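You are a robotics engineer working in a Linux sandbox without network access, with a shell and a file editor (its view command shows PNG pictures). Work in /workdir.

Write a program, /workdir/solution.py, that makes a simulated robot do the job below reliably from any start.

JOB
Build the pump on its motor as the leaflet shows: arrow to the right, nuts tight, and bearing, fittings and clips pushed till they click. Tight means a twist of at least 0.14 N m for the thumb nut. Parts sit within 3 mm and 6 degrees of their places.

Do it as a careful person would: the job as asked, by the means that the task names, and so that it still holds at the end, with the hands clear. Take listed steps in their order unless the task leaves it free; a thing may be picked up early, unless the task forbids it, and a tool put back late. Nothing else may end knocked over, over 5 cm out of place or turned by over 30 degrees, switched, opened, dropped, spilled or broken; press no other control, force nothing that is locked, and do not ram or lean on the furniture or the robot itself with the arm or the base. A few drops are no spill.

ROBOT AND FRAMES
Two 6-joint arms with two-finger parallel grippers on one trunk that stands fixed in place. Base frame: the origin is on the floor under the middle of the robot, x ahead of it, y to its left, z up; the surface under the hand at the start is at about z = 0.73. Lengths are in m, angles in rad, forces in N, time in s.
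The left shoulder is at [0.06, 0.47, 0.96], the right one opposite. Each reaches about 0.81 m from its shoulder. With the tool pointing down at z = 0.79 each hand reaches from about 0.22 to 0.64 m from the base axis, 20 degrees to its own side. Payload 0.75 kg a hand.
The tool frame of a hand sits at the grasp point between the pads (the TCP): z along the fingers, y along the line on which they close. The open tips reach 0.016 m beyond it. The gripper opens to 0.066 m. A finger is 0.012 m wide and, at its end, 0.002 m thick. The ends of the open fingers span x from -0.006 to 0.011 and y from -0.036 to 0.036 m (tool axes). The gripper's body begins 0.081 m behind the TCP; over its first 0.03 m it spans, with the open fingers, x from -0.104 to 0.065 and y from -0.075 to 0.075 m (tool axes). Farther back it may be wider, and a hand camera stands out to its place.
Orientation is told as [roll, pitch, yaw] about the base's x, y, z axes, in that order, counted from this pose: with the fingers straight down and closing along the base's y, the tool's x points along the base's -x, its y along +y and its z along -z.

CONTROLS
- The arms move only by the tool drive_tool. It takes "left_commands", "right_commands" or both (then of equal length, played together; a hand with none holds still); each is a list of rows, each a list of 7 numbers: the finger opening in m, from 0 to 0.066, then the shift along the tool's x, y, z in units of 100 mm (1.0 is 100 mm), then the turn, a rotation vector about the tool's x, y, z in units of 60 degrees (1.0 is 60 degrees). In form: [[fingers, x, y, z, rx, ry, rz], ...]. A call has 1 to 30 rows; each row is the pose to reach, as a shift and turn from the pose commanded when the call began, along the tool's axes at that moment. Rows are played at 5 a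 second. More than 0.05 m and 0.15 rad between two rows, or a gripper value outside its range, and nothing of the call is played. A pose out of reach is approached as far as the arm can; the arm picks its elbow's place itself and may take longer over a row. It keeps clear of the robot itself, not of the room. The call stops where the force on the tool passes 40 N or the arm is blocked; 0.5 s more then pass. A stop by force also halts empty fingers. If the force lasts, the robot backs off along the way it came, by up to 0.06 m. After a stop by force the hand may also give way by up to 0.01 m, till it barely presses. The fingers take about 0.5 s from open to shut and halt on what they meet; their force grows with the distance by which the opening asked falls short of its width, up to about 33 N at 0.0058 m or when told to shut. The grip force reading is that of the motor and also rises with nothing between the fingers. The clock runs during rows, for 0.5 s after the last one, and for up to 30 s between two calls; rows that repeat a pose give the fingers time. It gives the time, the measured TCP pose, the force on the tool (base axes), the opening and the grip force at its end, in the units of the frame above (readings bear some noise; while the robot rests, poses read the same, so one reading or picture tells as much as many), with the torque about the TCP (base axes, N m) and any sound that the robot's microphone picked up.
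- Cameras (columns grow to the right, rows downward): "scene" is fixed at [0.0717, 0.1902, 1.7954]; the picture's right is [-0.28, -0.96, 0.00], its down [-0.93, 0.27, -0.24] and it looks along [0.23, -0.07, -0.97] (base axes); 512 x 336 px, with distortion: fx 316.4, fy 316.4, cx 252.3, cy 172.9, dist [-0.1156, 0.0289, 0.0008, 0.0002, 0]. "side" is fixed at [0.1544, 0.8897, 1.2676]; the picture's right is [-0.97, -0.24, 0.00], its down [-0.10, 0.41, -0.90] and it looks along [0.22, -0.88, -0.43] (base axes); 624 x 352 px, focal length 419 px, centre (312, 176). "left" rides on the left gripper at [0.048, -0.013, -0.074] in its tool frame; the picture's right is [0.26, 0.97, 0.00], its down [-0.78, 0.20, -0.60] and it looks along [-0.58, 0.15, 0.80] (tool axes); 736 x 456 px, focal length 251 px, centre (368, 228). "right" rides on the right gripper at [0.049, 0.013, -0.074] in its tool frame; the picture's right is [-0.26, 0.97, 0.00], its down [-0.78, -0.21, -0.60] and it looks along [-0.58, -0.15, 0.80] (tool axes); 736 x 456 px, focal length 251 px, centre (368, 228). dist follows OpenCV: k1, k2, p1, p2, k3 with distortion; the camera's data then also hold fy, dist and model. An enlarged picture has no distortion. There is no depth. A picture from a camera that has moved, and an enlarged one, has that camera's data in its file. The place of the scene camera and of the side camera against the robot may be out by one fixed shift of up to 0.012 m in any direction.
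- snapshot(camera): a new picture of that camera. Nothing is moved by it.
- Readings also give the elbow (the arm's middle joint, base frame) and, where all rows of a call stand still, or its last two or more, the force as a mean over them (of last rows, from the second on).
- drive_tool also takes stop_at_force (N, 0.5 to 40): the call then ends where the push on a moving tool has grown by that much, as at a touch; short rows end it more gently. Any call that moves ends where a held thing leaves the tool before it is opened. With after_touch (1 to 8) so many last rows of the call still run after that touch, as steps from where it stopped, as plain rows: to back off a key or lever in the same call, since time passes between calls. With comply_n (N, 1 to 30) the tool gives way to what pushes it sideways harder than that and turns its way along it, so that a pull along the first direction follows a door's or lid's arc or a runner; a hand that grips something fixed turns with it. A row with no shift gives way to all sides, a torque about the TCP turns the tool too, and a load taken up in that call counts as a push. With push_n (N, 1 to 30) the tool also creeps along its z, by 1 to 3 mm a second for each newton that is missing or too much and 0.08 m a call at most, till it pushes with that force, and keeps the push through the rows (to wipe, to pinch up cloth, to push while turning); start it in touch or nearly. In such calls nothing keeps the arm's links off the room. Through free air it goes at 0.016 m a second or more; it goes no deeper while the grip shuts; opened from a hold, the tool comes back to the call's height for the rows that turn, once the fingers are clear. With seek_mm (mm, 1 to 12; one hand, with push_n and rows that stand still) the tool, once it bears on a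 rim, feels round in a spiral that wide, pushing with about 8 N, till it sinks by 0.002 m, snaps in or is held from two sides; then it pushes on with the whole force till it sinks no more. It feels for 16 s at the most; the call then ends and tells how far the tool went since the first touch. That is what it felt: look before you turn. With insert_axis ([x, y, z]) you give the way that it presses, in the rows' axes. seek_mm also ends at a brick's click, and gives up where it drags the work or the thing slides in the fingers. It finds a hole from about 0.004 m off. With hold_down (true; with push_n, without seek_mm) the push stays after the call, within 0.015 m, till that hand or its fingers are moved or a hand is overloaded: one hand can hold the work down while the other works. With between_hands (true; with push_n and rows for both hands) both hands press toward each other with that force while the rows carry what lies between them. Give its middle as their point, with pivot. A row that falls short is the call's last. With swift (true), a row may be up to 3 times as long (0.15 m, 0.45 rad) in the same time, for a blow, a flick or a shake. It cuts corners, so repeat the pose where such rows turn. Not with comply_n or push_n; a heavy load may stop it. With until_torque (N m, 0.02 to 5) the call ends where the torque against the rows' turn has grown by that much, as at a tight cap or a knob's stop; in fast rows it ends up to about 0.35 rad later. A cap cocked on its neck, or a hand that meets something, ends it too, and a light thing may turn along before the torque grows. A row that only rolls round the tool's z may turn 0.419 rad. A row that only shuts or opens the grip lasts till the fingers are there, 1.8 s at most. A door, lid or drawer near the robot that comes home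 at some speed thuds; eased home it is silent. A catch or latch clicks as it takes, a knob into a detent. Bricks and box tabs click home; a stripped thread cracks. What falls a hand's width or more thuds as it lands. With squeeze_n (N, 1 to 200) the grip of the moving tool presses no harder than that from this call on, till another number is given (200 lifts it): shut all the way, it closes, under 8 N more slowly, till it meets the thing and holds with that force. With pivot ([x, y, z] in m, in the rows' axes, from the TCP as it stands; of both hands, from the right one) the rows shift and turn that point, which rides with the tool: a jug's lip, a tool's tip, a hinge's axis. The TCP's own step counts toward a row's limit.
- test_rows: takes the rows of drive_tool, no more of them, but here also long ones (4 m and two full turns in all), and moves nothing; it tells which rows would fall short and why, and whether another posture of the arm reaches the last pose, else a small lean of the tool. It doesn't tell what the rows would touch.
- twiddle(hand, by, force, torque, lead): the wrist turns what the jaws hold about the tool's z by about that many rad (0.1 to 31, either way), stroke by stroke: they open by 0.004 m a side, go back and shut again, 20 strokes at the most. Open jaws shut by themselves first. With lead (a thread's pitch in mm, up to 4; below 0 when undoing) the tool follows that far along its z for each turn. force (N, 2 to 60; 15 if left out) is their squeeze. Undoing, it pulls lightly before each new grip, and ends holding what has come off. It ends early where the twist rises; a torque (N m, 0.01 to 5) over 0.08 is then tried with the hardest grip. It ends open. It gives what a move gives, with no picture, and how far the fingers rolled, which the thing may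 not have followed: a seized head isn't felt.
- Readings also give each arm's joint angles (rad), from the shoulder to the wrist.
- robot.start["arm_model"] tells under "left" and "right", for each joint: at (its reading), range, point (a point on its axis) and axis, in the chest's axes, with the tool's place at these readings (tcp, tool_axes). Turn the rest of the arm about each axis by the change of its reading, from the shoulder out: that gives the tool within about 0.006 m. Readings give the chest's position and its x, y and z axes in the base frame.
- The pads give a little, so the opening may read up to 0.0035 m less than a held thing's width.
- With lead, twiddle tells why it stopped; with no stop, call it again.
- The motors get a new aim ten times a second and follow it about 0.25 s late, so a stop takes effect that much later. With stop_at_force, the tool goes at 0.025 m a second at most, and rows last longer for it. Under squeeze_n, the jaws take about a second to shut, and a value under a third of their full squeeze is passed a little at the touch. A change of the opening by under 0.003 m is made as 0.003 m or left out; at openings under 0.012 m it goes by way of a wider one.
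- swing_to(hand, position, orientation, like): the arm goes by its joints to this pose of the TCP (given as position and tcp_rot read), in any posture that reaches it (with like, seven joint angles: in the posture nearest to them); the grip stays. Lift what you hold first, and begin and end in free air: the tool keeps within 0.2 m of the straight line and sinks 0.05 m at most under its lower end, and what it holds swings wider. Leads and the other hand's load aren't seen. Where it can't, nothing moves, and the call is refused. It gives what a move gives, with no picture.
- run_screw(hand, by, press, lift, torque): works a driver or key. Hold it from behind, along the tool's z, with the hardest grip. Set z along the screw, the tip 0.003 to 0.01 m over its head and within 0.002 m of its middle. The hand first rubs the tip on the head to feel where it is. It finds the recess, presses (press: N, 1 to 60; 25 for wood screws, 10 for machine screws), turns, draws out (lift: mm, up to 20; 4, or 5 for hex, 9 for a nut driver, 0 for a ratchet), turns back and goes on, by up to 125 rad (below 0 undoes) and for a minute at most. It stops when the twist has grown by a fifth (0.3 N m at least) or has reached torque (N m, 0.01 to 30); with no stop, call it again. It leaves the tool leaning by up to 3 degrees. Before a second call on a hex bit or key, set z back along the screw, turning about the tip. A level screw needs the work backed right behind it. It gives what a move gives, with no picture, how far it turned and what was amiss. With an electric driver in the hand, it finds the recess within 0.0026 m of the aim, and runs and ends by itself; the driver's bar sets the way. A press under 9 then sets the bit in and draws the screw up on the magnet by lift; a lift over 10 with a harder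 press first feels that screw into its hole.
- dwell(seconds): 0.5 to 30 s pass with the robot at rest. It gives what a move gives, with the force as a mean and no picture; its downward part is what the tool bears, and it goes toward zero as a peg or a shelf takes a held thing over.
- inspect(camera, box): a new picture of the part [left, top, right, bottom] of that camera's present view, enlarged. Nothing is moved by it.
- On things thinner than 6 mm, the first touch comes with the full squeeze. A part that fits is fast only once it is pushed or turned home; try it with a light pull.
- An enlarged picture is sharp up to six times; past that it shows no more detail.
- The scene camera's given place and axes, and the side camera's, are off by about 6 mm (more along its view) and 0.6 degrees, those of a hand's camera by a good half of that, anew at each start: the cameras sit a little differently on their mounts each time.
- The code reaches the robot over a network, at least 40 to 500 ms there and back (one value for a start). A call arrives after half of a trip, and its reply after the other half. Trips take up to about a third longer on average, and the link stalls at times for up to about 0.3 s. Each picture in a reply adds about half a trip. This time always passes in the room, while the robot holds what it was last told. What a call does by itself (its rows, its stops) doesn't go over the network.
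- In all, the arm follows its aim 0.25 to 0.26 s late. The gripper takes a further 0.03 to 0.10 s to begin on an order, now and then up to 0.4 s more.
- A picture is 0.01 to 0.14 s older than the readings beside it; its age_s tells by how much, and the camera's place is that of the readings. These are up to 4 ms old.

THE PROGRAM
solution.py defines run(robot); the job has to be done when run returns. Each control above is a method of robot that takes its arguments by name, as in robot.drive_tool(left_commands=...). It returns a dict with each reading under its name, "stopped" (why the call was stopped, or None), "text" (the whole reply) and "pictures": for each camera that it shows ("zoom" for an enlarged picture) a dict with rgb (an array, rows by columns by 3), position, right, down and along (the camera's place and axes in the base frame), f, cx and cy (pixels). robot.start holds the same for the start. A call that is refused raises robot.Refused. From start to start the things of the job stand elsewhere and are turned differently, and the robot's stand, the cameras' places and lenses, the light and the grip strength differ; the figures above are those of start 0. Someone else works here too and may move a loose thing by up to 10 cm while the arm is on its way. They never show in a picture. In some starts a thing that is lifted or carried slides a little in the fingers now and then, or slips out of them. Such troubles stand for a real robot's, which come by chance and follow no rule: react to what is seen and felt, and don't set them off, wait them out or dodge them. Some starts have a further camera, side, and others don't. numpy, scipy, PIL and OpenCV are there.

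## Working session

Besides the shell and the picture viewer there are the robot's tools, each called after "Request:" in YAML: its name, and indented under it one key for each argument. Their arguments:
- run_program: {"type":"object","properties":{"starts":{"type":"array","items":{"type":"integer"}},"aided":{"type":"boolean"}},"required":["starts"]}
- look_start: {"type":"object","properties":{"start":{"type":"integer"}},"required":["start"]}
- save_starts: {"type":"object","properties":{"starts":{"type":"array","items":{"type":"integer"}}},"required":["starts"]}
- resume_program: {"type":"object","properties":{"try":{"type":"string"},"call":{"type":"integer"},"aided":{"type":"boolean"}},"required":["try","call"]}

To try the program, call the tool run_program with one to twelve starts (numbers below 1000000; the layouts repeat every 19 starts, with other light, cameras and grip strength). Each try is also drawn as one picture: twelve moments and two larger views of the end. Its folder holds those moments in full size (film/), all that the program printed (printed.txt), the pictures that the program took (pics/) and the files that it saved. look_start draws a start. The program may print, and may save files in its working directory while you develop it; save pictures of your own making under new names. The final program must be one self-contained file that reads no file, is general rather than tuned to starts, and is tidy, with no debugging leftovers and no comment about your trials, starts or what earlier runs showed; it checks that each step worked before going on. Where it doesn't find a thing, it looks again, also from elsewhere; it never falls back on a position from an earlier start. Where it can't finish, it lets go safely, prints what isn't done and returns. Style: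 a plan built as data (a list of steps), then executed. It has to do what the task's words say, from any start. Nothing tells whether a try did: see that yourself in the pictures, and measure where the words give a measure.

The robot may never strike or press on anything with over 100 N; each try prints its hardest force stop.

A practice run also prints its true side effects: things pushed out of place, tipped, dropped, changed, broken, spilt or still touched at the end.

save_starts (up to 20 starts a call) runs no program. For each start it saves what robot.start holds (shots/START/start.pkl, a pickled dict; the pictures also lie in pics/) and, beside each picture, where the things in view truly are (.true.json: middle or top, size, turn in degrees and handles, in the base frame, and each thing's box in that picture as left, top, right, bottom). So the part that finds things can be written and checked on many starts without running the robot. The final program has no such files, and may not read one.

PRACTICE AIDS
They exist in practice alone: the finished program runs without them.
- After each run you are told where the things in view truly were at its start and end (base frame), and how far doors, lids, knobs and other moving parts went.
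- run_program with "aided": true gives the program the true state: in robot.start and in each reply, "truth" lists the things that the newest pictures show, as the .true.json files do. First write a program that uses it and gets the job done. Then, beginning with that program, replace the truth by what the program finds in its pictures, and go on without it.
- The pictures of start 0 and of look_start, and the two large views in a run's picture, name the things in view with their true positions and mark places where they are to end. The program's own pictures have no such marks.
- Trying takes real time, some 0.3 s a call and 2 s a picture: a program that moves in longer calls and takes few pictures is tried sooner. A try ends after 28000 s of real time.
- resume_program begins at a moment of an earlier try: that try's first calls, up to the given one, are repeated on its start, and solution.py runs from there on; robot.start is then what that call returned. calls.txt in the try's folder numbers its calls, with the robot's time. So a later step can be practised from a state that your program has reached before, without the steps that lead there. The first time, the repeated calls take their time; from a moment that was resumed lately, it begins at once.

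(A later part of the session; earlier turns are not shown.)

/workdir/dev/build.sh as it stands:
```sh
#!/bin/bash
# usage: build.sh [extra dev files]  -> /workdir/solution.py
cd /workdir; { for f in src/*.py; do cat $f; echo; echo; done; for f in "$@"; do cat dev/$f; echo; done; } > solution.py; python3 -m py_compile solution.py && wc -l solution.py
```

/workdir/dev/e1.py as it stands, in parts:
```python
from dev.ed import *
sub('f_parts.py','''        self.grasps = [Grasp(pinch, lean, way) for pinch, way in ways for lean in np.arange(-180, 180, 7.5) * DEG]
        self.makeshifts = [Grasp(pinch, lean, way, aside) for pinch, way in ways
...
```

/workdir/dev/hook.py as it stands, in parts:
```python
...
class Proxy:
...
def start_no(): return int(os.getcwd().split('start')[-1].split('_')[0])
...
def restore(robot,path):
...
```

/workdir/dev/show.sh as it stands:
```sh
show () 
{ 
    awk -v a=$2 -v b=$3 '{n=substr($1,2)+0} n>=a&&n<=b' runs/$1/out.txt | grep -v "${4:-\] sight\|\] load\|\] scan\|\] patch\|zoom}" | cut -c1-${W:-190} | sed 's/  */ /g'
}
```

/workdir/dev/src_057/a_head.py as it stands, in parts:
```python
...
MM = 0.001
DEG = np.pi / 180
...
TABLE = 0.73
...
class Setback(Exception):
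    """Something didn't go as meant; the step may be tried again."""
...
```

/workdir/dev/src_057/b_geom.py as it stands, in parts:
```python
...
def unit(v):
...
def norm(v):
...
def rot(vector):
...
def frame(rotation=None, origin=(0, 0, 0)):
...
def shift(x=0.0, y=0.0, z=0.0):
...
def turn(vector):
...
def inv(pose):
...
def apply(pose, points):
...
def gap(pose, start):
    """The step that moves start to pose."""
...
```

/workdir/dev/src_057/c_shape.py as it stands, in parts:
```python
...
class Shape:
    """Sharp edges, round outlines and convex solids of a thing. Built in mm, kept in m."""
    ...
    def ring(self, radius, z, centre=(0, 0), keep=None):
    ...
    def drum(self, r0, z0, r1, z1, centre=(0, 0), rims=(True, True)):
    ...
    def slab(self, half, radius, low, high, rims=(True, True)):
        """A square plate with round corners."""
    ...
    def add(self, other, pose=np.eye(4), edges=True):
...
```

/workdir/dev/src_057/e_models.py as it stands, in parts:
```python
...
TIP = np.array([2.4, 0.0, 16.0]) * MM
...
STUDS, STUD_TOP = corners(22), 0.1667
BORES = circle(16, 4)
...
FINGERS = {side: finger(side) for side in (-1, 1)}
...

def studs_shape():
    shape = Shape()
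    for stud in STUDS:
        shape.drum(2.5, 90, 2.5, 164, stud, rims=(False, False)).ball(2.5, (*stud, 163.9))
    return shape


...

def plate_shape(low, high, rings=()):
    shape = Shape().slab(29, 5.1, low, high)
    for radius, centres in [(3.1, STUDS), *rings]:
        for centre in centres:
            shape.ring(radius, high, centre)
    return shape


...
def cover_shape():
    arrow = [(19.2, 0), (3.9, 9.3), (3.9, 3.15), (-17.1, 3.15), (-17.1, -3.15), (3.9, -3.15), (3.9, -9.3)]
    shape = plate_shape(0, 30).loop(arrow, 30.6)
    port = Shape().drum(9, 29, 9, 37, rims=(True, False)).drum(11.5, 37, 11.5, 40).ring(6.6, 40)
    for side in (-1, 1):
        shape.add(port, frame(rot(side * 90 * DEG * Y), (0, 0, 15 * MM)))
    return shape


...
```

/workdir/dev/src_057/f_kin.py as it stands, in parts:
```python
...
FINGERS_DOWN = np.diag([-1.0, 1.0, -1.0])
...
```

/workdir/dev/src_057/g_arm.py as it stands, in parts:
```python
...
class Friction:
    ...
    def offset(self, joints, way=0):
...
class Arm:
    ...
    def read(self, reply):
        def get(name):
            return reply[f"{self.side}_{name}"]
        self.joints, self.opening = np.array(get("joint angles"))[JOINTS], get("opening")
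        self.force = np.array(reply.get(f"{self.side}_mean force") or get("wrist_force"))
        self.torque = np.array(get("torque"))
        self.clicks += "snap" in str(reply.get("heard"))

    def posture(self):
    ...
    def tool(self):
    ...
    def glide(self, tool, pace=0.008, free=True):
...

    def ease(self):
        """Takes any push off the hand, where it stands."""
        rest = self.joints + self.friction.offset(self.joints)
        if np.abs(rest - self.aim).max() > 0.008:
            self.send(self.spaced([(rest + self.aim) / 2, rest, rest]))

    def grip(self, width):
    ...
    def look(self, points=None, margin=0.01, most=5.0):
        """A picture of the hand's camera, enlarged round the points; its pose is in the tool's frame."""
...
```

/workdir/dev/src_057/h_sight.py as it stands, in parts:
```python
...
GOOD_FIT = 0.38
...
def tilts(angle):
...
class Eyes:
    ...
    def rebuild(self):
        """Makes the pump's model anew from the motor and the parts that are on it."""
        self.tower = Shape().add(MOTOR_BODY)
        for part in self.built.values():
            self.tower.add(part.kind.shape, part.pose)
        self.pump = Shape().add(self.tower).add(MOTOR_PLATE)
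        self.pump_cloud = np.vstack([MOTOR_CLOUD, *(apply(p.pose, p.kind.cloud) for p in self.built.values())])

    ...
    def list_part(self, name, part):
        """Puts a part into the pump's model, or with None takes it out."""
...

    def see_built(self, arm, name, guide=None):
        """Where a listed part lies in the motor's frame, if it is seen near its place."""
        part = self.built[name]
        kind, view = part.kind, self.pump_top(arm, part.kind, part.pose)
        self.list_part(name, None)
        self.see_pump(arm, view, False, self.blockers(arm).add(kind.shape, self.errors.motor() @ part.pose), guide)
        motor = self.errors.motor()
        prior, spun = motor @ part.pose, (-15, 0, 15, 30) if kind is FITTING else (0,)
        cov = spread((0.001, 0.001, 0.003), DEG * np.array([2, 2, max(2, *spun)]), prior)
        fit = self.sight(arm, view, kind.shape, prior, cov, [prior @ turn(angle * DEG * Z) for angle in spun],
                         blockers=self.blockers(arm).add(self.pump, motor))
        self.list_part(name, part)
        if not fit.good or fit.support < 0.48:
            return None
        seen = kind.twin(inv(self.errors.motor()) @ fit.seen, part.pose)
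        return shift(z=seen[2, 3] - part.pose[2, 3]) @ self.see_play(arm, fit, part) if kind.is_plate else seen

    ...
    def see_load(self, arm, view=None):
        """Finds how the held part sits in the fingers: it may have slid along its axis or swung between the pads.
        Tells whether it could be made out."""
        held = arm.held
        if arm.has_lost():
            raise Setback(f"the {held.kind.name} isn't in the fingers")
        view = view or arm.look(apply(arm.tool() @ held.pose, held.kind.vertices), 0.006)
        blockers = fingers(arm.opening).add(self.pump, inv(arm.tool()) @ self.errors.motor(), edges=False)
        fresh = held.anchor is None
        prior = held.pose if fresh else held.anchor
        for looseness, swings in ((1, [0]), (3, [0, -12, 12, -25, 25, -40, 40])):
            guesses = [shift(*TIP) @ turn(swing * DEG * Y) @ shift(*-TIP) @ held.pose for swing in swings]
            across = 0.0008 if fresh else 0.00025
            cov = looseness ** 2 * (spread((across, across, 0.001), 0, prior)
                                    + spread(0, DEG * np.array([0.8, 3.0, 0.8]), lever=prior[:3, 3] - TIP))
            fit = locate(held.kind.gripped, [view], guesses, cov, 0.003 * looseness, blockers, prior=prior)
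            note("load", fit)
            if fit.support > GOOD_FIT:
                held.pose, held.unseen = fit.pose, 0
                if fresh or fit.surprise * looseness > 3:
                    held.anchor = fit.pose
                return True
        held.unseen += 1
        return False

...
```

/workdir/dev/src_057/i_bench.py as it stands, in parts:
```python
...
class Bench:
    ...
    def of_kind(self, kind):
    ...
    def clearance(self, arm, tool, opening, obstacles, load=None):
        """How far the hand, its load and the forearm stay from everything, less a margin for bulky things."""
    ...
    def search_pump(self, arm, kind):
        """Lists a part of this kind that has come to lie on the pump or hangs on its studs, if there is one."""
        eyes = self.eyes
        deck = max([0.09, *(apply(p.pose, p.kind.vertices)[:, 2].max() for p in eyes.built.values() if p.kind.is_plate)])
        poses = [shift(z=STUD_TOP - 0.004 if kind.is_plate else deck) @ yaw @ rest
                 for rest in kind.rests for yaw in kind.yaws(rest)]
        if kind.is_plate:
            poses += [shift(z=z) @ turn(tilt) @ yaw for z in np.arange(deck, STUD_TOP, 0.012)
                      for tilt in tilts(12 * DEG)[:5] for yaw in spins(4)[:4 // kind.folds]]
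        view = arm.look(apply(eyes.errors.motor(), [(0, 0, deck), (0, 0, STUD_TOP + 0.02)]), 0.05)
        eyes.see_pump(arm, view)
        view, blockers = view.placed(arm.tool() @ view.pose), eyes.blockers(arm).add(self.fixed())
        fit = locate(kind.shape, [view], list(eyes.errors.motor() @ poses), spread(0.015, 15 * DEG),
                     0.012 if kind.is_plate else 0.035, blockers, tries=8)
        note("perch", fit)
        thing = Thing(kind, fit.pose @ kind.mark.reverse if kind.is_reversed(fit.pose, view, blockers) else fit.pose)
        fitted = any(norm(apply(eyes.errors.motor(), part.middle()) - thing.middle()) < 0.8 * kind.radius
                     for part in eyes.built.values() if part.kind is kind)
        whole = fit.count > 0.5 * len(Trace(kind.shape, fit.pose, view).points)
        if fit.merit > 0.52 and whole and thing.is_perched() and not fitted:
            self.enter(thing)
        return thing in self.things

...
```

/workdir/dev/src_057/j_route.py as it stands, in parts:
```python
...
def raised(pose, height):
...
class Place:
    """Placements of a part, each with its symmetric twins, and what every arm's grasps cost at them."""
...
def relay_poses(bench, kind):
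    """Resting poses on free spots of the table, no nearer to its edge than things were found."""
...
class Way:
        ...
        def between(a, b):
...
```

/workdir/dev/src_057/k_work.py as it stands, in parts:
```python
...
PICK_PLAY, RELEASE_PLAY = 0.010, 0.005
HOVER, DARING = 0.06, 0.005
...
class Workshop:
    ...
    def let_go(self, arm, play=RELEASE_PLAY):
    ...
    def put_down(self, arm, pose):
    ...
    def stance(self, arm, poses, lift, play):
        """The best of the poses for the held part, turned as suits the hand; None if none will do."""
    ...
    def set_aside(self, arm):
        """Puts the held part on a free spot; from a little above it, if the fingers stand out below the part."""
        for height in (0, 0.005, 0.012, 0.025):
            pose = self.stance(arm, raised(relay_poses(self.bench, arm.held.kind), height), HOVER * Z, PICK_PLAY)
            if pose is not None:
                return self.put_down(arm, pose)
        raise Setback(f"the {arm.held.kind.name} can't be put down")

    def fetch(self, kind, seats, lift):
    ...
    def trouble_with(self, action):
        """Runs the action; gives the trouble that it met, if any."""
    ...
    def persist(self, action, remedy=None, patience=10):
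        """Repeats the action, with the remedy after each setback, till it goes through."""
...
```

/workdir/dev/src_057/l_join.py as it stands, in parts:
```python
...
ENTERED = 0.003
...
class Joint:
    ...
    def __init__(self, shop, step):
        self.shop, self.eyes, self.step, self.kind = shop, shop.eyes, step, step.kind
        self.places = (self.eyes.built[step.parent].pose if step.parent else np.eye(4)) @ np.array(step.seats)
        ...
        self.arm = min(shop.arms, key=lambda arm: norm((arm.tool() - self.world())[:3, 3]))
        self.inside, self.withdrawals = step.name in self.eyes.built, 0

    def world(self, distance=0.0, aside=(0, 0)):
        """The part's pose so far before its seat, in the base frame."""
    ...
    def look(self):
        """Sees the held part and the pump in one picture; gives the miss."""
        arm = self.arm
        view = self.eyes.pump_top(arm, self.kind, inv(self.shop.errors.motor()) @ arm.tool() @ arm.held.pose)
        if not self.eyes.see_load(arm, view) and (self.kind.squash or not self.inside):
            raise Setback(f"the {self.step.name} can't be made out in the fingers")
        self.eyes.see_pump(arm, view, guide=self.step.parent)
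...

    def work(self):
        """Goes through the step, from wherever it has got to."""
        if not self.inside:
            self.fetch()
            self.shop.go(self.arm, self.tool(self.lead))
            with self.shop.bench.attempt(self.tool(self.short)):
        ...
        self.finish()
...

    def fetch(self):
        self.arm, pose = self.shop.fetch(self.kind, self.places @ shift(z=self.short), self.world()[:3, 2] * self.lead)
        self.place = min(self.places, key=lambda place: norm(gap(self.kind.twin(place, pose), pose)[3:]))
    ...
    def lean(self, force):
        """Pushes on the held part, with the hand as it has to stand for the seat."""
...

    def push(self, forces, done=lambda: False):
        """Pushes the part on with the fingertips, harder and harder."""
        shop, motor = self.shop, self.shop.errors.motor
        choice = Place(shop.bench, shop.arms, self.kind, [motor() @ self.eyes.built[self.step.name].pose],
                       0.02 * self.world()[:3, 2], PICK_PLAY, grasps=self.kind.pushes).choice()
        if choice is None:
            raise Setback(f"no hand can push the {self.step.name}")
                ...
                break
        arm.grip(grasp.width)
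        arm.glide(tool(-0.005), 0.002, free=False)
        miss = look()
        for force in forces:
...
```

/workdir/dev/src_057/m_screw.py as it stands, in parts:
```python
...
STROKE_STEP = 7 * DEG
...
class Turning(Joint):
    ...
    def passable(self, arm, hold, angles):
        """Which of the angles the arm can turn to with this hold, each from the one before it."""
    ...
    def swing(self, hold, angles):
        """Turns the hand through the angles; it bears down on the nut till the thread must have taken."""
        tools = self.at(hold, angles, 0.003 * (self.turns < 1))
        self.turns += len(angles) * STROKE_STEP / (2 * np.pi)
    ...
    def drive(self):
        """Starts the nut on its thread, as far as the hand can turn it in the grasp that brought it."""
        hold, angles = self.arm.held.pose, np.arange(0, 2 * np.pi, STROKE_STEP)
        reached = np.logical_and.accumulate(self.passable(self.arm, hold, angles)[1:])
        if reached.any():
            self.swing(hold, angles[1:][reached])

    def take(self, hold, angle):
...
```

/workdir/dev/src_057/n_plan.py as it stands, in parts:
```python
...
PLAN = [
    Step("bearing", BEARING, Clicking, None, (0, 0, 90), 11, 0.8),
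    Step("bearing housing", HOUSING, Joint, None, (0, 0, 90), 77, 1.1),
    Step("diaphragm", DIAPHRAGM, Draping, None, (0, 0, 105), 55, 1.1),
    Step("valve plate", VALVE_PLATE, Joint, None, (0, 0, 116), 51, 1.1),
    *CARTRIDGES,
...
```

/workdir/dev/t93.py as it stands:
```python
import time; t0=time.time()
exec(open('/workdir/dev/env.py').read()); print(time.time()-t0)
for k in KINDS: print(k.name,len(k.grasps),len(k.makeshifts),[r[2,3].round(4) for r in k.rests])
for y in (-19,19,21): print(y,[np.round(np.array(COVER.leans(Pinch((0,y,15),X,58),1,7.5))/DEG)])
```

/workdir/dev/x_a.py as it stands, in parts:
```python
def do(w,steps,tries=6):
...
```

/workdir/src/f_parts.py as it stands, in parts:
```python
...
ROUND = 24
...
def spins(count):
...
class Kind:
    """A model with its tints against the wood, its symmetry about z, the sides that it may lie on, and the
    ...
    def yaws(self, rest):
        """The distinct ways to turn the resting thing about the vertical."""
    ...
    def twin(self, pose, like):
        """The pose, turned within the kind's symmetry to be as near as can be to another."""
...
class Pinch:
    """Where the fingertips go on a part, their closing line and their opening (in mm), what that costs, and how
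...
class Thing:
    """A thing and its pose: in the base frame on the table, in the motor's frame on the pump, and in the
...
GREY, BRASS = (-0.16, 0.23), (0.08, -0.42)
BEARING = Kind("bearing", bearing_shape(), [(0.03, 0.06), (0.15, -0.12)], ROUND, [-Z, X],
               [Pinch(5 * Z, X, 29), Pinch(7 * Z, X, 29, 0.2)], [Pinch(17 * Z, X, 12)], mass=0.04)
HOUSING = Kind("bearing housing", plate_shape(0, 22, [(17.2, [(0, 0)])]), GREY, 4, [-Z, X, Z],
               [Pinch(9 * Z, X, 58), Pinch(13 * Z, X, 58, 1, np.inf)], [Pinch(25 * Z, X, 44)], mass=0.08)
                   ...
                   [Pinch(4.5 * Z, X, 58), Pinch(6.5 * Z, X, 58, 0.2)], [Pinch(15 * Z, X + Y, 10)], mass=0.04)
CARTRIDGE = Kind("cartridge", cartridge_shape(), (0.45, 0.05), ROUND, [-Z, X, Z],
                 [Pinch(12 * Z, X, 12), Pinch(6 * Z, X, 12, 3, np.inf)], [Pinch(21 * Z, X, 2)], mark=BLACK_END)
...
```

```bash
cd /workdir && cat > dev/e2.py <<'E'
from dev.ed import *
# models
sub('e_models.py','''def plate_shape(low, high, rings=()):
    shape = Shape().slab(29, 5.1, low, high)
    for radius, centres in [(3.1, STUDS), *rings]:
        for centre in centres:
            shape.ring(radius, high, centre)
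    return shape
''','''def plate_shape(low, high, under=(), over=(), centres=BORES):
    """A plate with its stud holes, and rings of the given radii on its two faces."""
    shape = Shape().slab(29, 5.1, low, high)
    for z, radii in ((low, under), (high, over)):
        for radius, centre in (*itertools.product([3.1], STUDS), *itertools.product(radii, centres)):
            shape.ring(radius, z, centre)
    return shape
''')
sub('e_models.py','plate_shape(0, 30).loop','plate_shape(0, 30, [7.45]).loop')
between('f_parts.py','HOUSING = Kind(','CARTRIDGE = Kind(','''HOUSING = Kind("bearing housing", plate_shape(0, 22, [17.2], [17.2], [(0, 0)]), GREY, 4, [-Z, X],
               [Pinch(9 * Z, X, 58)], [Pinch(25 * Z, X, 44)], mass=0.08)
DIAPHRAGM = Kind("diaphragm", plate_shape(7, 11, [], [6.56, 8.63]).drum(10, 0, 10, 7), (0.17, -0.34), 4, [-Z],
                 [Pinch(6 * Z, X, 58)], [Pinch(14 * Z, X + Y, 10)], squash=0.0015)
VALVE_PLATE = Kind("valve plate", plate_shape(0, 12, [2.8], [6.32]), GREY, 4, [-Z, X, Z],
                   [Pinch(4.5 * Z, X, 58), Pinch(6.5 * Z, X, 58, 0.2)], [Pinch(15 * Z, X + Y, 10)], mass=0.04)
''')
# sounds, easing
sub('g_arm.py','''        self.clicks += "snap" in str(reply.get("heard"))
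''','''        self.clicks += ("snap" in str(reply.get("heard"))) - ("pop" in str(reply.get("heard")))
''')
sub('g_arm.py','''    def ease(self):
        """Takes any push off the hand, where it stands."""
        rest = self.joints + self.friction.offset(self.joints)
        if np.abs(rest - self.aim).max() > 0.008:
''','''    def ease(self, kept=0.0):
        """Takes any push off the hand, where it stands, but for the share that is to be kept."""
        rest = (1 - kept) * (self.joints + self.friction.offset(self.joints)) + kept * self.aim
        if np.abs(rest - self.aim).max() > 0.008:
''')
sub('l_join.py','''        arm = self.arm
        arm.ease()
        self.shop.let_go(arm)
''','''        """Opens the fingers while they still push a little, so as not to draw the part out again."""
        arm = self.arm
        arm.ease(0.4)
        self.shop.let_go(arm)
''')
# a soft part that has left a finger
sub('h_sight.py','''            if fit.support > GOOD_FIT:
                held.pose, held.unseen = fit.pose, 0
''','''            if fit.support > GOOD_FIT:
                if held.kind.squash and not touches_both(apply(fit.pose, held.kind.cloud), arm.opening):
                    arm.slipped = True
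                    raise Setback(f"the {held.kind.name} has slid off a finger")
                held.pose, held.unseen = fit.pose, 0
''')
sub('e_models.py','''def studs_shape():''','''def touches_both(points, opening):
    """Whether each finger has one of the points, which are in the tool's frame, at its pad."""
    return all(FINGERS[side].clearance(points - side * opening / 2 * Y) < 0.003 for side in FINGERS)


def studs_shape():''')
sub('h_sight.py','''            self.tower.add(part.kind.shape, part.pose)
''','''            self.tower.add(part.kind.shape, part.pose, edges=part.sure)
''')
sub('h_sight.py','''    def see_built(self''','''    def distrust(self, name):
        """Keeps a part that is about to move from misleading the pump's fit."""
        self.built[name].sure = False
        self.rebuild()

    def see_built(self''')
sub('l_join.py','''        arm.grip(grasp.width)
        arm.glide(tool(-0.005), 0.002, free=False)
''','''        self.eyes.distrust(self.step.name)
        arm.grip(grasp.width)
        arm.glide(tool(-0.005), 0.002, free=False)
''')
sub('l_join.py','''    def push(self, forces, done=lambda: False):
        """Pushes the part on with the fingertips, harder and harder."""
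        shop, motor = self.shop, self.shop.errors.motor
        choice = Place(shop.bench, shop.arms, self.kind, [motor() @ self.eyes.built[self.step.name].pose],
                       0.02 * self.world()[:3, 2], PICK_PLAY, grasps=self.kind.pushes).choice()
''','''    def push(self, forces, done=lambda: False, aside=(0, 0)):
        """Pushes the part on with the fingertips, harder and harder."""
        shop, motor = self.shop, self.shop.errors.motor
        choice = Place(shop.bench, shop.arms, self.kind, [motor() @ self.eyes.built[self.step.name].pose @ shift(*aside)],
                       0.02 * self.world()[:3, 2], PICK_PLAY, grasps=self.kind.pushes).choice()
''')
sub('l_join.py','''        if not self.inside:
            self.fetch()
            self.shop.go''','''        if self.kind.is_plate and not self.inside and self.adoptions < 3:
            self.adopt()
        if not self.inside:
            self.fetch()
            self.shop.go''')
sub('l_join.py','''self.inside, self.withdrawals = step.name in self.eyes.built, 0''','''self.inside, self.withdrawals, self.adoptions = step.name in self.eyes.built, 0, 0''')
sub('l_join.py','''    def fetch(self):
        self.arm, pose''','''    def adopt(self):
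        """Goes on with a plate that has slipped on to the studs; one that hangs there is pushed on its high side."""
        for thing in self.shop.bench.of_kind(self.kind):
            pose = self.kind.twin(inv(self.shop.errors.motor()) @ thing.pose, self.place)
            miss, rise = gap(pose, self.place), pose[2, :2]
            if norm(miss[:2]) < 0.005 and miss[2] < self.step.entry - ENTERED and abs(miss[5]) < 4 * DEG:
                self.shop.bench.things.remove(thing)
                self.eyes.list_part(self.step.name, Thing(self.kind, pose))
                self.inside, self.adoptions = True, self.adoptions + 1
                if miss[2] > 0.004:
                    self.push((4, 4, 4), aside=0.016 * unit(rise) * (norm(rise) > 5 * DEG))
                self.eyes.list_part(self.step.name, Thing(self.kind, self.place))

    def fetch(self):
        self.arm, pose''')
sub('i_bench.py','''        poses = [shift(z=STUD_TOP - 0.004 if kind.is_plate else deck) @ yaw @ rest
                 for rest in kind.rests for yaw in kind.yaws(rest)]
        if kind.is_plate:
            poses += [shift(z=z) @ turn(tilt) @ yaw for z in np.arange(deck, STUD_TOP, 0.012)
                      for tilt in tilts(12 * DEG)[:5] for yaw in spins(4)[:4 // kind.folds]]
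''','''        poses = [shift(z=deck) @ yaw @ rest for rest in kind.rests for yaw in kind.yaws(rest)]
        if kind.is_plate:
            poses = [shift(z=STUD_TOP - 0.004) @ yaw for yaw in kind.yaws(kind.rests[0])]
            poses += [shift(z=z) @ turn(tilt) @ yaw for z in np.arange(deck, STUD_TOP, 0.012)
                      for tilt in tilts(12 * DEG)[:5] for yaw in spins(4)[:4 // kind.folds]]
''')
sub('k_work.py','''        """Puts the held part on a free spot; from a little above it, if the fingers stand out below the part."""
        for height in (0, 0.005, 0.012, 0.025):
            pose = self.stance(arm, raised(relay_poses(self.bench, arm.held.kind), height), HOVER * Z, PICK_PLAY)
            if pose is not None:
                return self.put_down(arm, pose)
        raise Setback(f"the {arm.held.kind.name} can't be put down")
''','''        """Puts the held part on a free spot; from a little above it, if the fingers stand out below the part, and
        at worst just as it is held."""
        poses = relay_poses(self.bench, arm.held.kind)
        for height in (0, 0.005, 0.012, 0.025):
            pose = self.stance(arm, raised(poses, height), HOVER * Z, PICK_PLAY)
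            if pose is not None:
                return self.put_down(arm, pose)
        depth = max(TIP[2], apply(arm.held.pose, arm.held.kind.vertices)[:, 2].max())
        return self.put_down(arm, frame(FINGERS_DOWN, (*poses[0][:2, 3], TABLE + depth + 0.003)) @ arm.held.pose)
''')
sub('m_screw.py','''        """Starts the nut on its thread, as far as the hand can turn it in the grasp that brought it."""
        hold, angles = self.arm.held.pose, np.arange(0, 2 * np.pi, STROKE_STEP)
        reached = np.logical_and.accumulate(self.passable(self.arm, hold, angles)[1:])
        if reached.any():
            self.swing(hold, angles[1:][reached])
''','''        """Starts the nut on its thread, as far as the hand can turn it in the grasp that brought it, and watches
        that it stays on the stud."""
        hold, angles = self.arm.held.pose, np.arange(0, 2 * np.pi, STROKE_STEP)
        angles = angles[1:][np.logical_and.accumulate(self.passable(self.arm, hold, angles)[1:])]
        self.lean(4)
        for first in range(0, len(angles), 12):
            self.swing(hold, angles[first:first + 12])
            miss = self.look()
            if norm(miss[:2]) > 0.0038 or miss[2] > self.step.entry - 0.001:
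                self.inside = False
                raise Setback(f"the {self.step.name} has come off its stud")
''')
sub('m_screw.py','0.003 * (self.turns < 1)','0.004 * (self.turns < 1)')
E
PYTHONPATH=. python3 dev/e2.py && python3 dev/t93.py | head -3; cat > dev/t95.py <<'E'
exec(open('/workdir/dev/env.py').read())
# contact check on the logged holds of the diaphragm
for z,tilt in ((17.4,0),(15.8,9),(22,0),(25,0),(28,0),(34,0)):
    pose=frame(FINGERS_DOWN@rot(tilt*DEG*X),(.0024,0,z*MM)); print(z,tilt,touches_both(apply(pose,DIAPHRAGM.cloud),.0565))
E
python3 dev/t95.py; grep -n "SAVED" runs/057_start44/out.txt | head -4;  grep -n "SAVED" runs/057_start47/out.txt | sed -n 8,14p; grep -n "SAVED" runs/057_start39/out.txt | sed -n 12,22p
```

```text
0.9895217418670654
bearing 96 576 [np.float64(0.0), np.float64(0.0145)]
bearing housing 48 288 [np.float64(0.0), np.float64(0.029)]
17.4 0 True
15.8 9 True
22 0 True
25 0 True
28 0 True
34 0 False
209:[117 206s] SAVED survey call 117 clock None
295:[181 298s] SAVED bearing call 181 clock None
335:[215 349s] SAVED bearing_housing call 215 clock None
376:[247 390s] SAVED setback1 call 247 clock None
541:[381 645s] SAVED cartridge_3 call 381 clock None
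561:[394 657s] SAVED setback1 call 394 clock None
621:[446 763s] SAVED cartridge_4 call 446 clock None
627:[448 764s] SAVED cartridge_1 call 448 clock None
633:[450 765s] SAVED cartridge_2 call 450 clock None
639:[452 766s] SAVED cartridge_3 call 452 clock None
661:[468 783s] SAVED setback2 call 468 clock None
804:[577 915s] SAVED cartridge_2 call 577 clock None
810:[579 916s] SAVED cartridge_3 call 579 clock None
893:[647 1118s] SAVED cover call 647 clock None
957:[701 1202s] SAVED setback2 call 701 clock None
972:[709 1269s] SAVED setback3 call 709 clock None
1062:[820 1512s] SAVED thumb_nut_1 call 820 clock None
1088:[839 1532s] SAVED setback4 call 839 clock None
1220:[959 1757s] SAVED thumb_nut_2 call 959 clock None
1332:[1090 2007s] SAVED thumb_nut_3 call 1090 clock None
1470:[1150 2069s] SAVED setback5 call 1150 clock None
1613:[1216 2145s] SAVED setback6 call 1216 clock None
```

```bash
cd /workdir && PYTHONPATH=. python3 - <<'E'
from dev.ed import *
sub('f_parts.py','[(0.03, 0.06), (0.15, -0.12)], ROUND','[(0.03, 0.06), (0.15, -0.12), GREY], ROUND')
E
cat > dev/x_t.py <<'E'
CASES={44:('057_start44/state_setback1',2,4,True),47:('057_start47/state_setback2',11,12,True),39:('057_start39/state_cover',12,14,False)}
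def run(robot):
    path,a,b,rec=CASES[start_no()]
    w,_=restore(Proxy(robot),f'/workdir/runs/{path}.pkl')
    if rec:
        j=PLAN[a].joint(w,PLAN[a]); w.trouble_with(j.recover)
    do(w,PLAN[a:b],10); w.persist(w.stand_down,patience=3)
E
dev/build.sh hook.py x_a.py x_t.py
```

```text
2601 solution.py
```

Request:
resume_program:
  try: "057_start44"
  call: 247
  aided: true

```text
start 44: the program ran to its end; ended at 671 s after 206 calls; force stops 0; side effects: none; picture: runs/059_start44/film.png
truly, at the start (base frame, m): bearing housing middle [0.336, -0.113, 0.741], turned 159.0 degrees; pump diaphragm middle [0.345, 0.049, 0.735], turned 90.0 degrees; valve plate middle [0.483, 0.112, 0.736], turned -68.0 degrees; valve cartridge middle [0.662, 0.193, 0.739], turned -158.0 degrees; valve cartridge middle [0.609, 0.107, 0.739], turned 55.0 degrees; valve cartridge middle [0.591, -0.036, 0.739], turned 107.0 degrees; valve cartridge middle [0.257, 0.039, 0.739], turned -29.0 degrees; pump cover middle [0.573, -0.305, 0.745], turned -123.0 degrees; drive bearing middle [0.268, 0.162, 0.737], turned 43.0 degrees; thumb nut middle [0.355, -0.246, 0.737], turned 124.0 degrees; thumb nut middle [0.393, -0.192, 0.737], turned 102.0 degrees; thumb nut middle [0.541, -0.207, 0.737], turned -91.0 degrees; thumb nut middle [0.5, -0.241, 0.737], turned -64.0 degrees; port fitting middle [0.378, 0.364, 0.742], turned 94.0 degrees; port clip middle [0.503, -0.296, 0.737], turned -88.0 degrees; port fitting middle [0.338, -0.345, 0.742], turned 82.0 degrees
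truly, at the end (base frame, m): bearing housing middle [0.461, -0.05, 0.833], turned -90.0 degrees; pump diaphragm middle [0.461, -0.049, 0.842], turned 180.0 degrees; valve plate middle [0.46, -0.05, 0.854], turned 180.0 degrees; valve cartridge middle [0.662, 0.193, 0.739], turned -158.0 degrees; valve cartridge middle [0.609, 0.107, 0.739], turned 55.0 degrees; valve cartridge middle [0.591, -0.036, 0.739], turned 107.0 degrees; valve cartridge middle [0.257, 0.039, 0.739], turned -29.0 degrees; pump cover middle [0.573, -0.305, 0.745], turned -123.0 degrees; drive bearing middle [0.46, -0.05, 0.829], turned 175.0 degrees; thumb nut middle [0.355, -0.246, 0.737], turned 124.0 degrees; thumb nut middle [0.393, -0.192, 0.737], turned 102.0 degrees; thumb nut middle [0.541, -0.207, 0.737], turned -91.0 degrees; thumb nut middle [0.5, -0.241, 0.737], turned -64.0 degrees; port fitting middle [0.378, 0.364, 0.742], turned 94.0 degrees; port clip middle [0.503, -0.296, 0.737], turned -88.0 degrees; port fitting middle [0.338, -0.345, 0.742], turned 82.0 degrees
```

Request:
resume_program:
  try: "057_start47"
  call: 468
  aided: true

```text
start 47: the program ran to its end; ended at 831 s after 75 calls; force stops 0; side effects: none; picture: runs/060_start47/film.png
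truly, at the start (base frame, m): bearing housing middle [0.221, 0.098, 0.741], turned -17.0 degrees; pump diaphragm middle [0.228, 0.446, 0.735], turned 13.0 degrees; valve plate middle [0.432, 0.555, 0.736], turned 174.0 degrees; valve cartridge middle [0.266, 0.203, 0.739], turned -81.0 degrees; valve cartridge middle [0.605, 0.031, 0.739], turned 162.0 degrees; valve cartridge middle [0.515, 0.425, 0.739], turned -116.0 degrees; valve cartridge middle [0.607, 0.197, 0.739], turned -50.0 degrees; pump cover middle [0.496, 0.277, 0.745], turned -149.0 degrees; drive bearing middle [0.413, 0.249, 0.737], turned -43.0 degrees; thumb nut middle [0.455, 0.008, 0.737], turned 9.0 degrees; thumb nut middle [0.301, -0.059, 0.737], turned 158.0 degrees; thumb nut middle [0.358, 0.004, 0.737], turned -80.0 degrees; thumb nut middle [0.372, -0.13, 0.737], turned -168.0 degrees; port fitting middle [0.449, 0.408, 0.742], turned 55.0 degrees; port clip middle [0.538, -0.061, 0.737], turned -86.0 degrees; port fitting middle [0.328, -0.199, 0.742], turned 102.0 degrees
truly, at the end (base frame, m): bearing housing middle [0.409, 0.101, 0.833], turned 90.0 degrees; pump diaphragm middle [0.41, 0.1, 0.842], turned 180.0 degrees; valve plate middle [0.409, 0.101, 0.854], turned 90.0 degrees; valve cartridge middle [0.393, 0.101, 0.861], turned 130.0 degrees; valve cartridge middle [0.425, 0.101, 0.861], turned -122.0 degrees; pump cover middle [0.409, 0.101, 0.875], turned -90.0 degrees; drive bearing middle [0.41, 0.1, 0.829], turned -30.0 degrees; thumb nut middle [0.455, 0.008, 0.737], turned 9.0 degrees; thumb nut middle [0.301, -0.059, 0.737], turned 158.0 degrees; thumb nut middle [0.358, 0.004, 0.737], turned -80.0 degrees; thumb nut middle [0.372, -0.13, 0.737], turned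 -168.0 degrees; port fitting middle [0.449, 0.408, 0.742], turned 55.0 degrees; port clip middle [0.538, -0.061, 0.737], turned -86.0 degrees; port fitting middle [0.328, -0.199, 0.742], turned 102.0 degrees; port clip middle [0.422, -0.248, 0.737], turned 132.0 degrees; pump parts board middle [0.34, 0.37, 0.737], turned -90.0 degrees
```

```bash
cd /workdir && source dev/show.sh; W=150 show 059_start44 0 400 "\] sight\|\] load\|\] scan\|\] patch\|zoom\|miss\|\[('" | head -70; echo; W=150 show 060_start47 0 600 "\] sight\|\] load\|\] scan\|\] patch\|zoom\| J " | head -50
```

```text
[248 214s] STEP diaphragm
[250 216s] SETBACK the diaphragm can't be made out in the fingers
[251 216s] SAVED setback1 call 251 clock None
[255 222s] SETBACK the diaphragm can't be made out in the fingers
[256 222s] SAVED setback2 call 256 clock None
[262 231s] LEG diaphragm right 15 True 0.7 [314.99 -23.36 748.33] 0.0
[265 234s] gone diaphragm [314.99 -23.36 748.33]
[266 236s] bearing_housing 10 s=0.23 z=2.1 n=327 [175.95 56.38 724.38]
[267 237s] bearing 11 s=0.13 z=1.2 n=76 [199.43 51.73 745.97]
[271 242s] valve_plate 13 s=0.40 z=3.4 n=88 [197.66 85.92 758.23]
[272 245s] bearing 14 s=0.34 z=2.4 n=72 [208.22 84.3 744.71]
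[273 247s] valve_plate 15 s=0.28 z=2.0 n=157 [195.75 117.25 758.59]
[274 250s] valve_plate 16 s=0.28 z=1.4 n=248 [207.9 -51.11 758.22]
[275 251s] bearing_housing 17 s=0.68 z=4.3 n=164 [210.8 -52.15 759.29]
[276 253s] bearing_housing 18 s=0.33 z=2.5 n=261 [186.13 -50.9 756.72]
[277 254s] cartridge 19 s=0.18 z=0.9 n=65 [572.13 -76.09 736.77]
[277 254s] SETBACK the diaphragm has been moved
[278 254s] SAVED setback3 call 278 clock None
[281 259s] valve_plate 22 s=0.66 z=2.9 n=81 [ 729.56 -166.59 742.17]
[282 260s] bearing 23 s=0.56 z=1.6 n=39 [ 716.83 -199.31 745.1 ]
[283 261s] bearing 24 s=0.49 z=1.5 n=46 [ 711.87 -125.04 745.81]
[284 262s] bearing 25 s=0.35 z=1.6 n=73 [542.12 7.47 745.31]
[285 263s] thumb_nut 26 s=0.41 z=1.1 n=100 [554.92 4.31 732.53]
[286 264s] thumb_nut 27 s=0.28 z=1.7 n=111 [556.38 4.71 734.14]
[287 265s] bearing 28 s=0.28 z=1.1 n=65 [692.64 -9.43 746.08]
[288 266s] bearing 29 s=0.43 z=1.2 n=60 [696.79 -23.06 745.44]
[289 267s] bearing 30 s=0.33 z=0.7 n=87 [684.13 17.45 745.37]
[290 268s] thumb_nut 31 s=0.39 z=1.3 n=80 [527.79 37.27 733.83]
[291 269s] thumb_nut 32 s=0.23 z=1.2 n=102 [534.67 51.17 740.22]
[292 270s] thumb_nut 33 s=0.42 z=0.8 n=70 [528.18 34.47 734.22]
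[293 271s] bearing 34 s=0.22 z=0.8 n=184 [553.48 -72.19 743.74]
[296 275s] bearing_housing 36 s=0.42 z=0.6 n=128 [181.2 -61.15 761.23]
[297 278s] bearing 37 s=0.46 z=0.5 n=79 [183.34 -83.92 745.38]
[298 280s] bearing 38 s=0.42 z=0.5 n=68 [192.33 -38.09 745.08]
[299 282s] bearing_housing 39 s=0.46 z=1.1 n=145 [ 206.97 -136.05 759.03]
[300 283s] valve_plate 40 s=0.47 z=1.4 n=174 [ 220.04 -162.72 758.69]
[301 284s] bearing_housing 41 s=0.43 z=0.5 n=144 [ 206.88 -136.44 758.25]
[302 286s] valve_plate 42 s=0.58 z=0.8 n=130 [190.54 203.05 759.38]
[305 290s] bearing_housing 44 s=0.61 z=2.0 n=51 [ 179.89 -126.41 758.9 ]
[306 292s] bearing_housing 45 s=0.57 z=1.0 n=75 [ 179.33 -148.48 757.83]
[307 295s] bearing_housing 46 s=0.54 z=1.4 n=80 [184.12 -57.77 760.77]
[308 296s] bearing 47 s=0.43 z=2.3 n=160 [604.89 27.39 742.45]
[309 297s] bearing 48 s=0.47 z=1.6 n=75 [573.11 -1.73 739.81]
[310 298s] bearing 49 s=0.45 z=2.2 n=165 [604.84 27.46 742.6 ]
[311 299s] bearing 50 s=0.46 z=1.4 n=142 [581.14 55.82 743.68]
[312 300s] bearing 51 s=0.45 z=1.7 n=143 [581.24 56.05 743.52]
[313 301s] thumb_nut 52 s=0.37 z=0.9 n=72 [566.11 47.95 731.74]
[314 302s] bearing_housing 53 s=0.49 z=2.1 n=115 [ 181.23 -197.75 758.8 ]
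[315 304s] valve_plate 54 s=0.24 z=1.5 n=208 [ 209.7 -204.18 758.93]
[316 305s] valve_plate 55 s=0.49 z=1.7 n=117 [ 181.1 -187.6 759.23]
[317 306s] cartridge 56 s=0.22 z=0.6 n=58 [541.01 -79.03 735.85]
[318 307s] cartridge 57 s=0.21 z=0.8 n=50 [577.31 -74.09 736.44]
[319 308s] cartridge 58 s=0.24 z=1.0 n=32 [524.67 -60.78 729.53]
[320 309s] bearing 59 s=0.21 z=0.9 n=106 [212.2 -0.48 744.59]
[323 313s] bearing 61 s=0.30 z=1.7 n=71 [ 155.13 -684.68 744.34]
[324 314s] fitting 62 s=0.11 z=1.5 n=237 [ 133.47 -669.06 740.85]
[325 315s] bearing 63 s=0.31 z=0.8 n=73 [ 162.57 -669.4 744.46]
[326 317s] valve_plate 64 s=0.23 z=2.2 n=357 [ 212.64 -501.51 762.54]
[327 318s] valve_plate 65 s=0.24 z=1.5 n=368 [ 212.23 -501.96 761.72]
[328 319s] bearing 66 s=0.31 z=1.5 n=59 [ 211.41 -441.98 743.96]
[329 320s] bearing 67 s=0.24 z=0.9 n=216 [529.12 -52.49 729.92]
[330 320s] cartridge 68 s=0.23 z=0.9 n=74 [528.67 -74.56 735.74]
[331 321s] cartridge 69 s=0.33 z=0.6 n=85 [538.77 -39.23 736.48]
[332 322s] bearing 70 s=0.18 z=1.0 n=215 [ 173.62 -510.4 744.8 ]
[333 323s] bearing 71 s=0.25 z=1.0 n=126 [ 200.89 -561.36 742.59]
[339 330s] bearing 74 s=0.35 z=1.5 n=89 [532.06 -79.37 743.3 ]
[340 331s] bearing 75 s=0.33 z=1.8 n=58 [554.14 -77.56 743.36]
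[341 332s] bearing 76 s=0.39 z=1.8 n=58 [542.59 -69.38 744.6 ]
[342 333s] thumb_nut 77 s=0.24 z=0.7 n=114 [464.15 587.85 734.51]
[345 338s] valve_plate 79 s=0.57 z=2.4 n=102 [207.75 77.34 757.05]

[473 520s] [('bearing housing', 0.3), ('bearing housing', 0.5), ('valve plate', 0.3), ('valve plate', 0.55), ('valve plate', 0.37), ('cover', 0.3
[473 520s] cover 2 s=0.79 z=1.5 n=214 [533.9 190.63 759.26]
[473 520s] mark cover 3.21 -3.78
[474 521s] [('bearing', 0.09), ('bearing', 0.34), ('cartridge', 0.15), ('cartridge', 0.16), ('cartridge', 0.11)]
[474 521s] bearing 3 s=0.36 z=0.8 n=100 [486.42 56.93 744.29]
[474 521s] STEP cover
[474 523s] LEG cover left -75 [[0.87 0.5 0. ]
 [0.34 0.23 0.76]] 8.9 [519.01 188.87 759.22] 0.0
[478 529s] [('bearing', 0.25), ('bearing', 0.1), ('bearing housing', 0.27), ('valve plate', 0.29), ('valve plate', 0.32), ('valve plate', 0.31), 
[478 529s] valve_plate 5 s=0.34 z=1.6 n=254 [643.09 214.68 761.78]
[479 531s] [('bearing', 0.19), ('bearing', 0.27), ('fitting', 0.08)]
[479 531s] bearing 6 s=0.29 z=1.0 n=117 [639.76 248.99 743.76]
[480 533s] [('bearing', 0.19), ('bearing', 0.49), ('fitting', 0.19)]
[480 533s] bearing 7 s=0.55 z=1.6 n=78 [659.65 201.95 746.23]
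[481 534s] mark cover 3.05 -3.86
[483 536s] mark cover 3.44 -4.32
[483 536s] miss [ 4.04 -1.49 23.01]
[485 537s] mark cover 3.55 -4.39
[485 537s] miss [-1.68 -0.82 0.75]
[487 539s] mark cover 3.61 -4.51
[487 539s] miss [1.33 0.25 0.71]
[488 540s] grip 0.0575
[490 542s] held [-0.02 -0.32 0.15 -0.13 0.32 0.13] [ 1.33 -0.03 0.86 -0.18 0.37 -0. ]
[496 558s] LEG cover left -30 [[0. 0. 1. ]
 [0.46 0.26 0.73]] 5.11 [360.03 239.24 759.24] 0.0
[500 562s] mark cover 0.0 0.0
[502 564s] mark cover 3.42 -4.21
[502 564s] miss [20.74 -0.06 11.7 ]
[504 566s] mark cover 2.95 -3.81
[504 566s] miss [-0.17 -0.46 0.81]
[505 567s] grip 0.0573
[507 569s] held [-0.19 0.37 0.06 0.02 -0.2 0.08] [-0.24 -0.13 0.83 0.09 0.08 0.05]
[513 582s] LEG cover left 15 True 0.1 [462.62 260.82 744.75] 0.0
[517 587s] mark cover 3.69 -4.48
[519 589s] mark cover 3.75 -4.67
[519 589s] miss [ 5.38 1.35 23.31]
[521 591s] mark cover 3.16 -3.9
[521 591s] miss [0.46 0.41 0.19]
[522 592s] grip 0.0573
[524 595s] held [ 0.05 -0.55 -0.07 0.14 0.04 -0.06] [ 0.55 -0.12 0.11 0.07 0.22 0. ]
[541 639s] CHECK cover [-0.72 -0.83 1.19 0. -0. 0.09]
[542 640s] SAVED cover call 542 clock None
```

```bash
cd /workdir && f=runs/059_start44/fits; python3 dev/mont.py dev/m.png 4 0.5 1 $f/0017* $f/0022* $f/0023* $f/0042* $f/0044* $f/0079* runs/060_start47/fits/0007* runs/060_start47/fits/0002*; source dev/show.sh; W=150 show 059_start44 345 420 "\] sight\|\] load\|\] scan\|\] patch\|zoom\|miss\|\[('\|s=0\.[0-4]" | head -50; grep -B2 "bearing_housing 17 \|valve_plate 22 \|bearing 23 \|valve_plate 42 \|housing 44 " runs/059_start44/out.txt | cut -c1-330
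```

```text
[345 338s] valve_plate 79 s=0.57 z=2.4 n=102 [207.75 77.34 757.05]
[351 348s] valve_plate 84 s=0.57 z=2.5 n=113 [195.94 115.03 758.26]
[352 351s] valve_plate 85 s=0.59 z=2.7 n=110 [207.52 151.52 757.56]
[362 365s] perch 93 s=0.78 z=0.3 n=316 [457.15 -46.29 883.25]
[362 366s] LEG diaphragm right 30 True 1.08 [458.34 -46.09 888.61] 0.0
[374 379s] grip 0.0547
[377 383s] held [ 1.02 0.99 -2.37 -0.36 0.74 0.23] [ 1.09 0.38 -3.38 -0.19 0.93 0.24]
[379 389s] J [-2.4 -0.2 72.1 -0.1 0.4 -0.2] F [-0. 0. 0.] [([0.463, -0.047, 0.913], 180.0, 1)]
[381 391s] J [ 0.1 0.3 56.9 0.2 -0.3 0. ] F [1. 1. 1.] [([0.46, -0.048, 0.898], -180.0, 1)]
[383 394s] J [-0.8 -0.5 56.1 -0.3 0.2 -0.3] F [-0. -2. 4.] [([0.461, -0.047, 0.897], 180.0, 1)]
[385 396s] J [-0.8 -0.7 56.3 -0.6 0.5 -0.2] F [1. 0. 6.] [([0.461, -0.047, 0.897], 180.0, 1)]
[387 399s] J [ 2.4 1.1 56.9 0.3 -0.3 0.1] F [ 0. -1. -1.] [([0.458, -0.049, 0.898], -180.0, 1)]
[389 401s] J [ 1.2 0.4 58.7 0.1 -0.1 0.1] F [ 1. 0. -1.] [([0.459, -0.048, 0.9], -180.0, 1)]
[391 403s] J [-1.8 -1.4 56.1 -0.3 0.5 0.1] F [1. 1. 1.] [([0.462, -0.046, 0.897], -180.0, 1)]
[393 406s] J [-3. -2.5 56.3 -0.9 0.7 -0.2] F [2. 2. 5.] [([0.464, -0.045, 0.897], 180.0, 2)]
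[395 408s] J [-3. -0.5 62.7 -0.4 0.7 -0.4] F [ 2. 1. -0.] [([0.463, -0.047, 0.904], 180.0, 1)]
[397 411s] J [ 1.5 0.2 61.6 0. -0.1 0.4] F [-2. -1. -0.] [([0.459, -0.048, 0.903], -180.0, 1)]
[399 413s] J [-0.1 -0.6 62.1 -0.1 0.1 -0. ] F [1. 0. 1.] [([0.46, -0.047, 0.903], 180.0, 1)]
[401 416s] J [ 0.6 0.3 56.1 -0.8 0.2 -0.5] F [2. 2. 5.] [([0.46, -0.048, 0.897], 180.0, 1)]
[403 418s] J [ 0.6 0.1 56.1 -0.7 0.5 -0.2] F [0. 1. 7.] [([0.46, -0.048, 0.897], 180.0, 1)]
[405 421s] J [ 1.5 1.2 63. 0.1 -0.1 0.2] F [-2. -1. 0.] [([0.459, -0.049, 0.904], -180.0, 1)]
[407 424s] J [ 0.1 2. 54.3 -0.6 0.2 -0.3] F [ 2. 2. -0.] [([0.46, -0.05, 0.895], 180.0, 1)]
[409 426s] J [ 1.2 3.1 46.3 -0.2 0.2 -0.4] F [ 3. 2. -1.] [([0.459, -0.051, 0.887], 180.0, 1)]
[411 429s] J [-0.5 1.4 37.4 0. 0.1 -0.3] F [-2. -2. -0.] [([0.461, -0.049, 0.879], 180.0, 1)]
[413 432s] J [-0.5 1.1 11.5 0.2 0.1 -0.1] F [-6. -4. 3.] [([0.461, -0.049, 0.853], -180.0, 0)]
[415 434s] J [-0.5 1.1 11.4 -0.1 -0.1 -0.2] F [-6. -5. 5.] [([0.461, -0.049, 0.853], -180.0, 1)]
[417 437s] J [-0.4 1.1 11.2 -0.2 -0.1 -0.1] F [-7. -6. 5.] [([0.461, -0.049, 0.852], -180.0, 1)]
[420 440s] CHECK diaphragm [ 0.76 0.35 0.16 -0. 0. 0.11]
[274 250s] patch [196.59 -48.09 738.  ] 746 [-0.16  0.26] ['bearing', 'bearing', 'bearing housing', 'valve plate', 'valve plate', 'valve plate', 'fitting']
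[275 251s]      [('bearing', 0.13), ('bearing', 0.37), ('bearing housing', 0.57), ('valve plate', 0.18), ('valve plate', 0.28), ('valve plate', 0.23), ('fitting', 0.18)]
[275 251s] bearing_housing 17 s=0.68 z=4.3 n=164 [210.8  -52.15 759.29]
--
[280 257s] patch [ 693.81 -176.98  738.  ] 1327 [-0.12  0.19] ['bearing', 'bearing', 'bearing housing', 'bearing housing', 'valve plate', 'valve plate', 'valve plate', 'cover', 'cover', 'cover', 'cover', 'fitting']
[281 259s]      [('bearing', 0.23), ('bearing', 0.25), ('bearing housing', 0.32), ('bearing housing', 0.32), ('valve plate', 0.32), ('valve plate', 0.32), ('valve plate', 0.33), ('cover', 0.2), ('cover', 0.23), ('cover', 0.22), ('cover', 0.22), ('fitting', 0.18)]
[281 259s] valve_plate 22 s=0.66 z=2.9 n=81 [ 729.56 -166.59  742.17]
[281 259s] patch [ 696.07 -211.68  738.  ] 648 [-0.12  0.19] ['bearing', 'bearing', 'fitting']
[282 260s]      [('bearing', 0.19), ('bearing', 0.43), ('fitting', 0.19)]
[282 260s] bearing 23 s=0.56 z=1.6 n=39 [ 716.83 -199.31  745.1 ]
--
[301 284s] patch [186.86 204.75 738.  ] 570 [-0.14  0.21] ['bearing', 'bearing', 'bearing housing', 'valve plate', 'fitting']
[302 286s]      [('bearing', 0.14), ('bearing', 0.4), ('bearing housing', 0.39), ('valve plate', 0.56), ('fitting', 0.16)]
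[302 286s] valve_plate 42 s=0.58 z=0.8 n=130 [190.54 203.05 759.38]
--
[304 288s] patch [ 192.22 -110.11  738.  ] 4045 [-0.15  0.24] ['bearing housing', 'bearing housing', 'valve plate', 'valve plate', 'valve plate', 'cover', 'cover', 'cover', 'cover', 'holder']
[305 290s]      [('bearing housing', 0.24), ('bearing housing', 0.45), ('valve plate', 0.26), ('valve plate', 0.29), ('valve plate', 0.23), ('cover', 0.31), ('cover', 0.34), ('cover', 0.32), ('cover', 0.25), ('holder', 0.24)]
[305 290s] bearing_housing 44 s=0.61 z=2.0 n=51 [ 179.89 -126.41  758.9 ]
```

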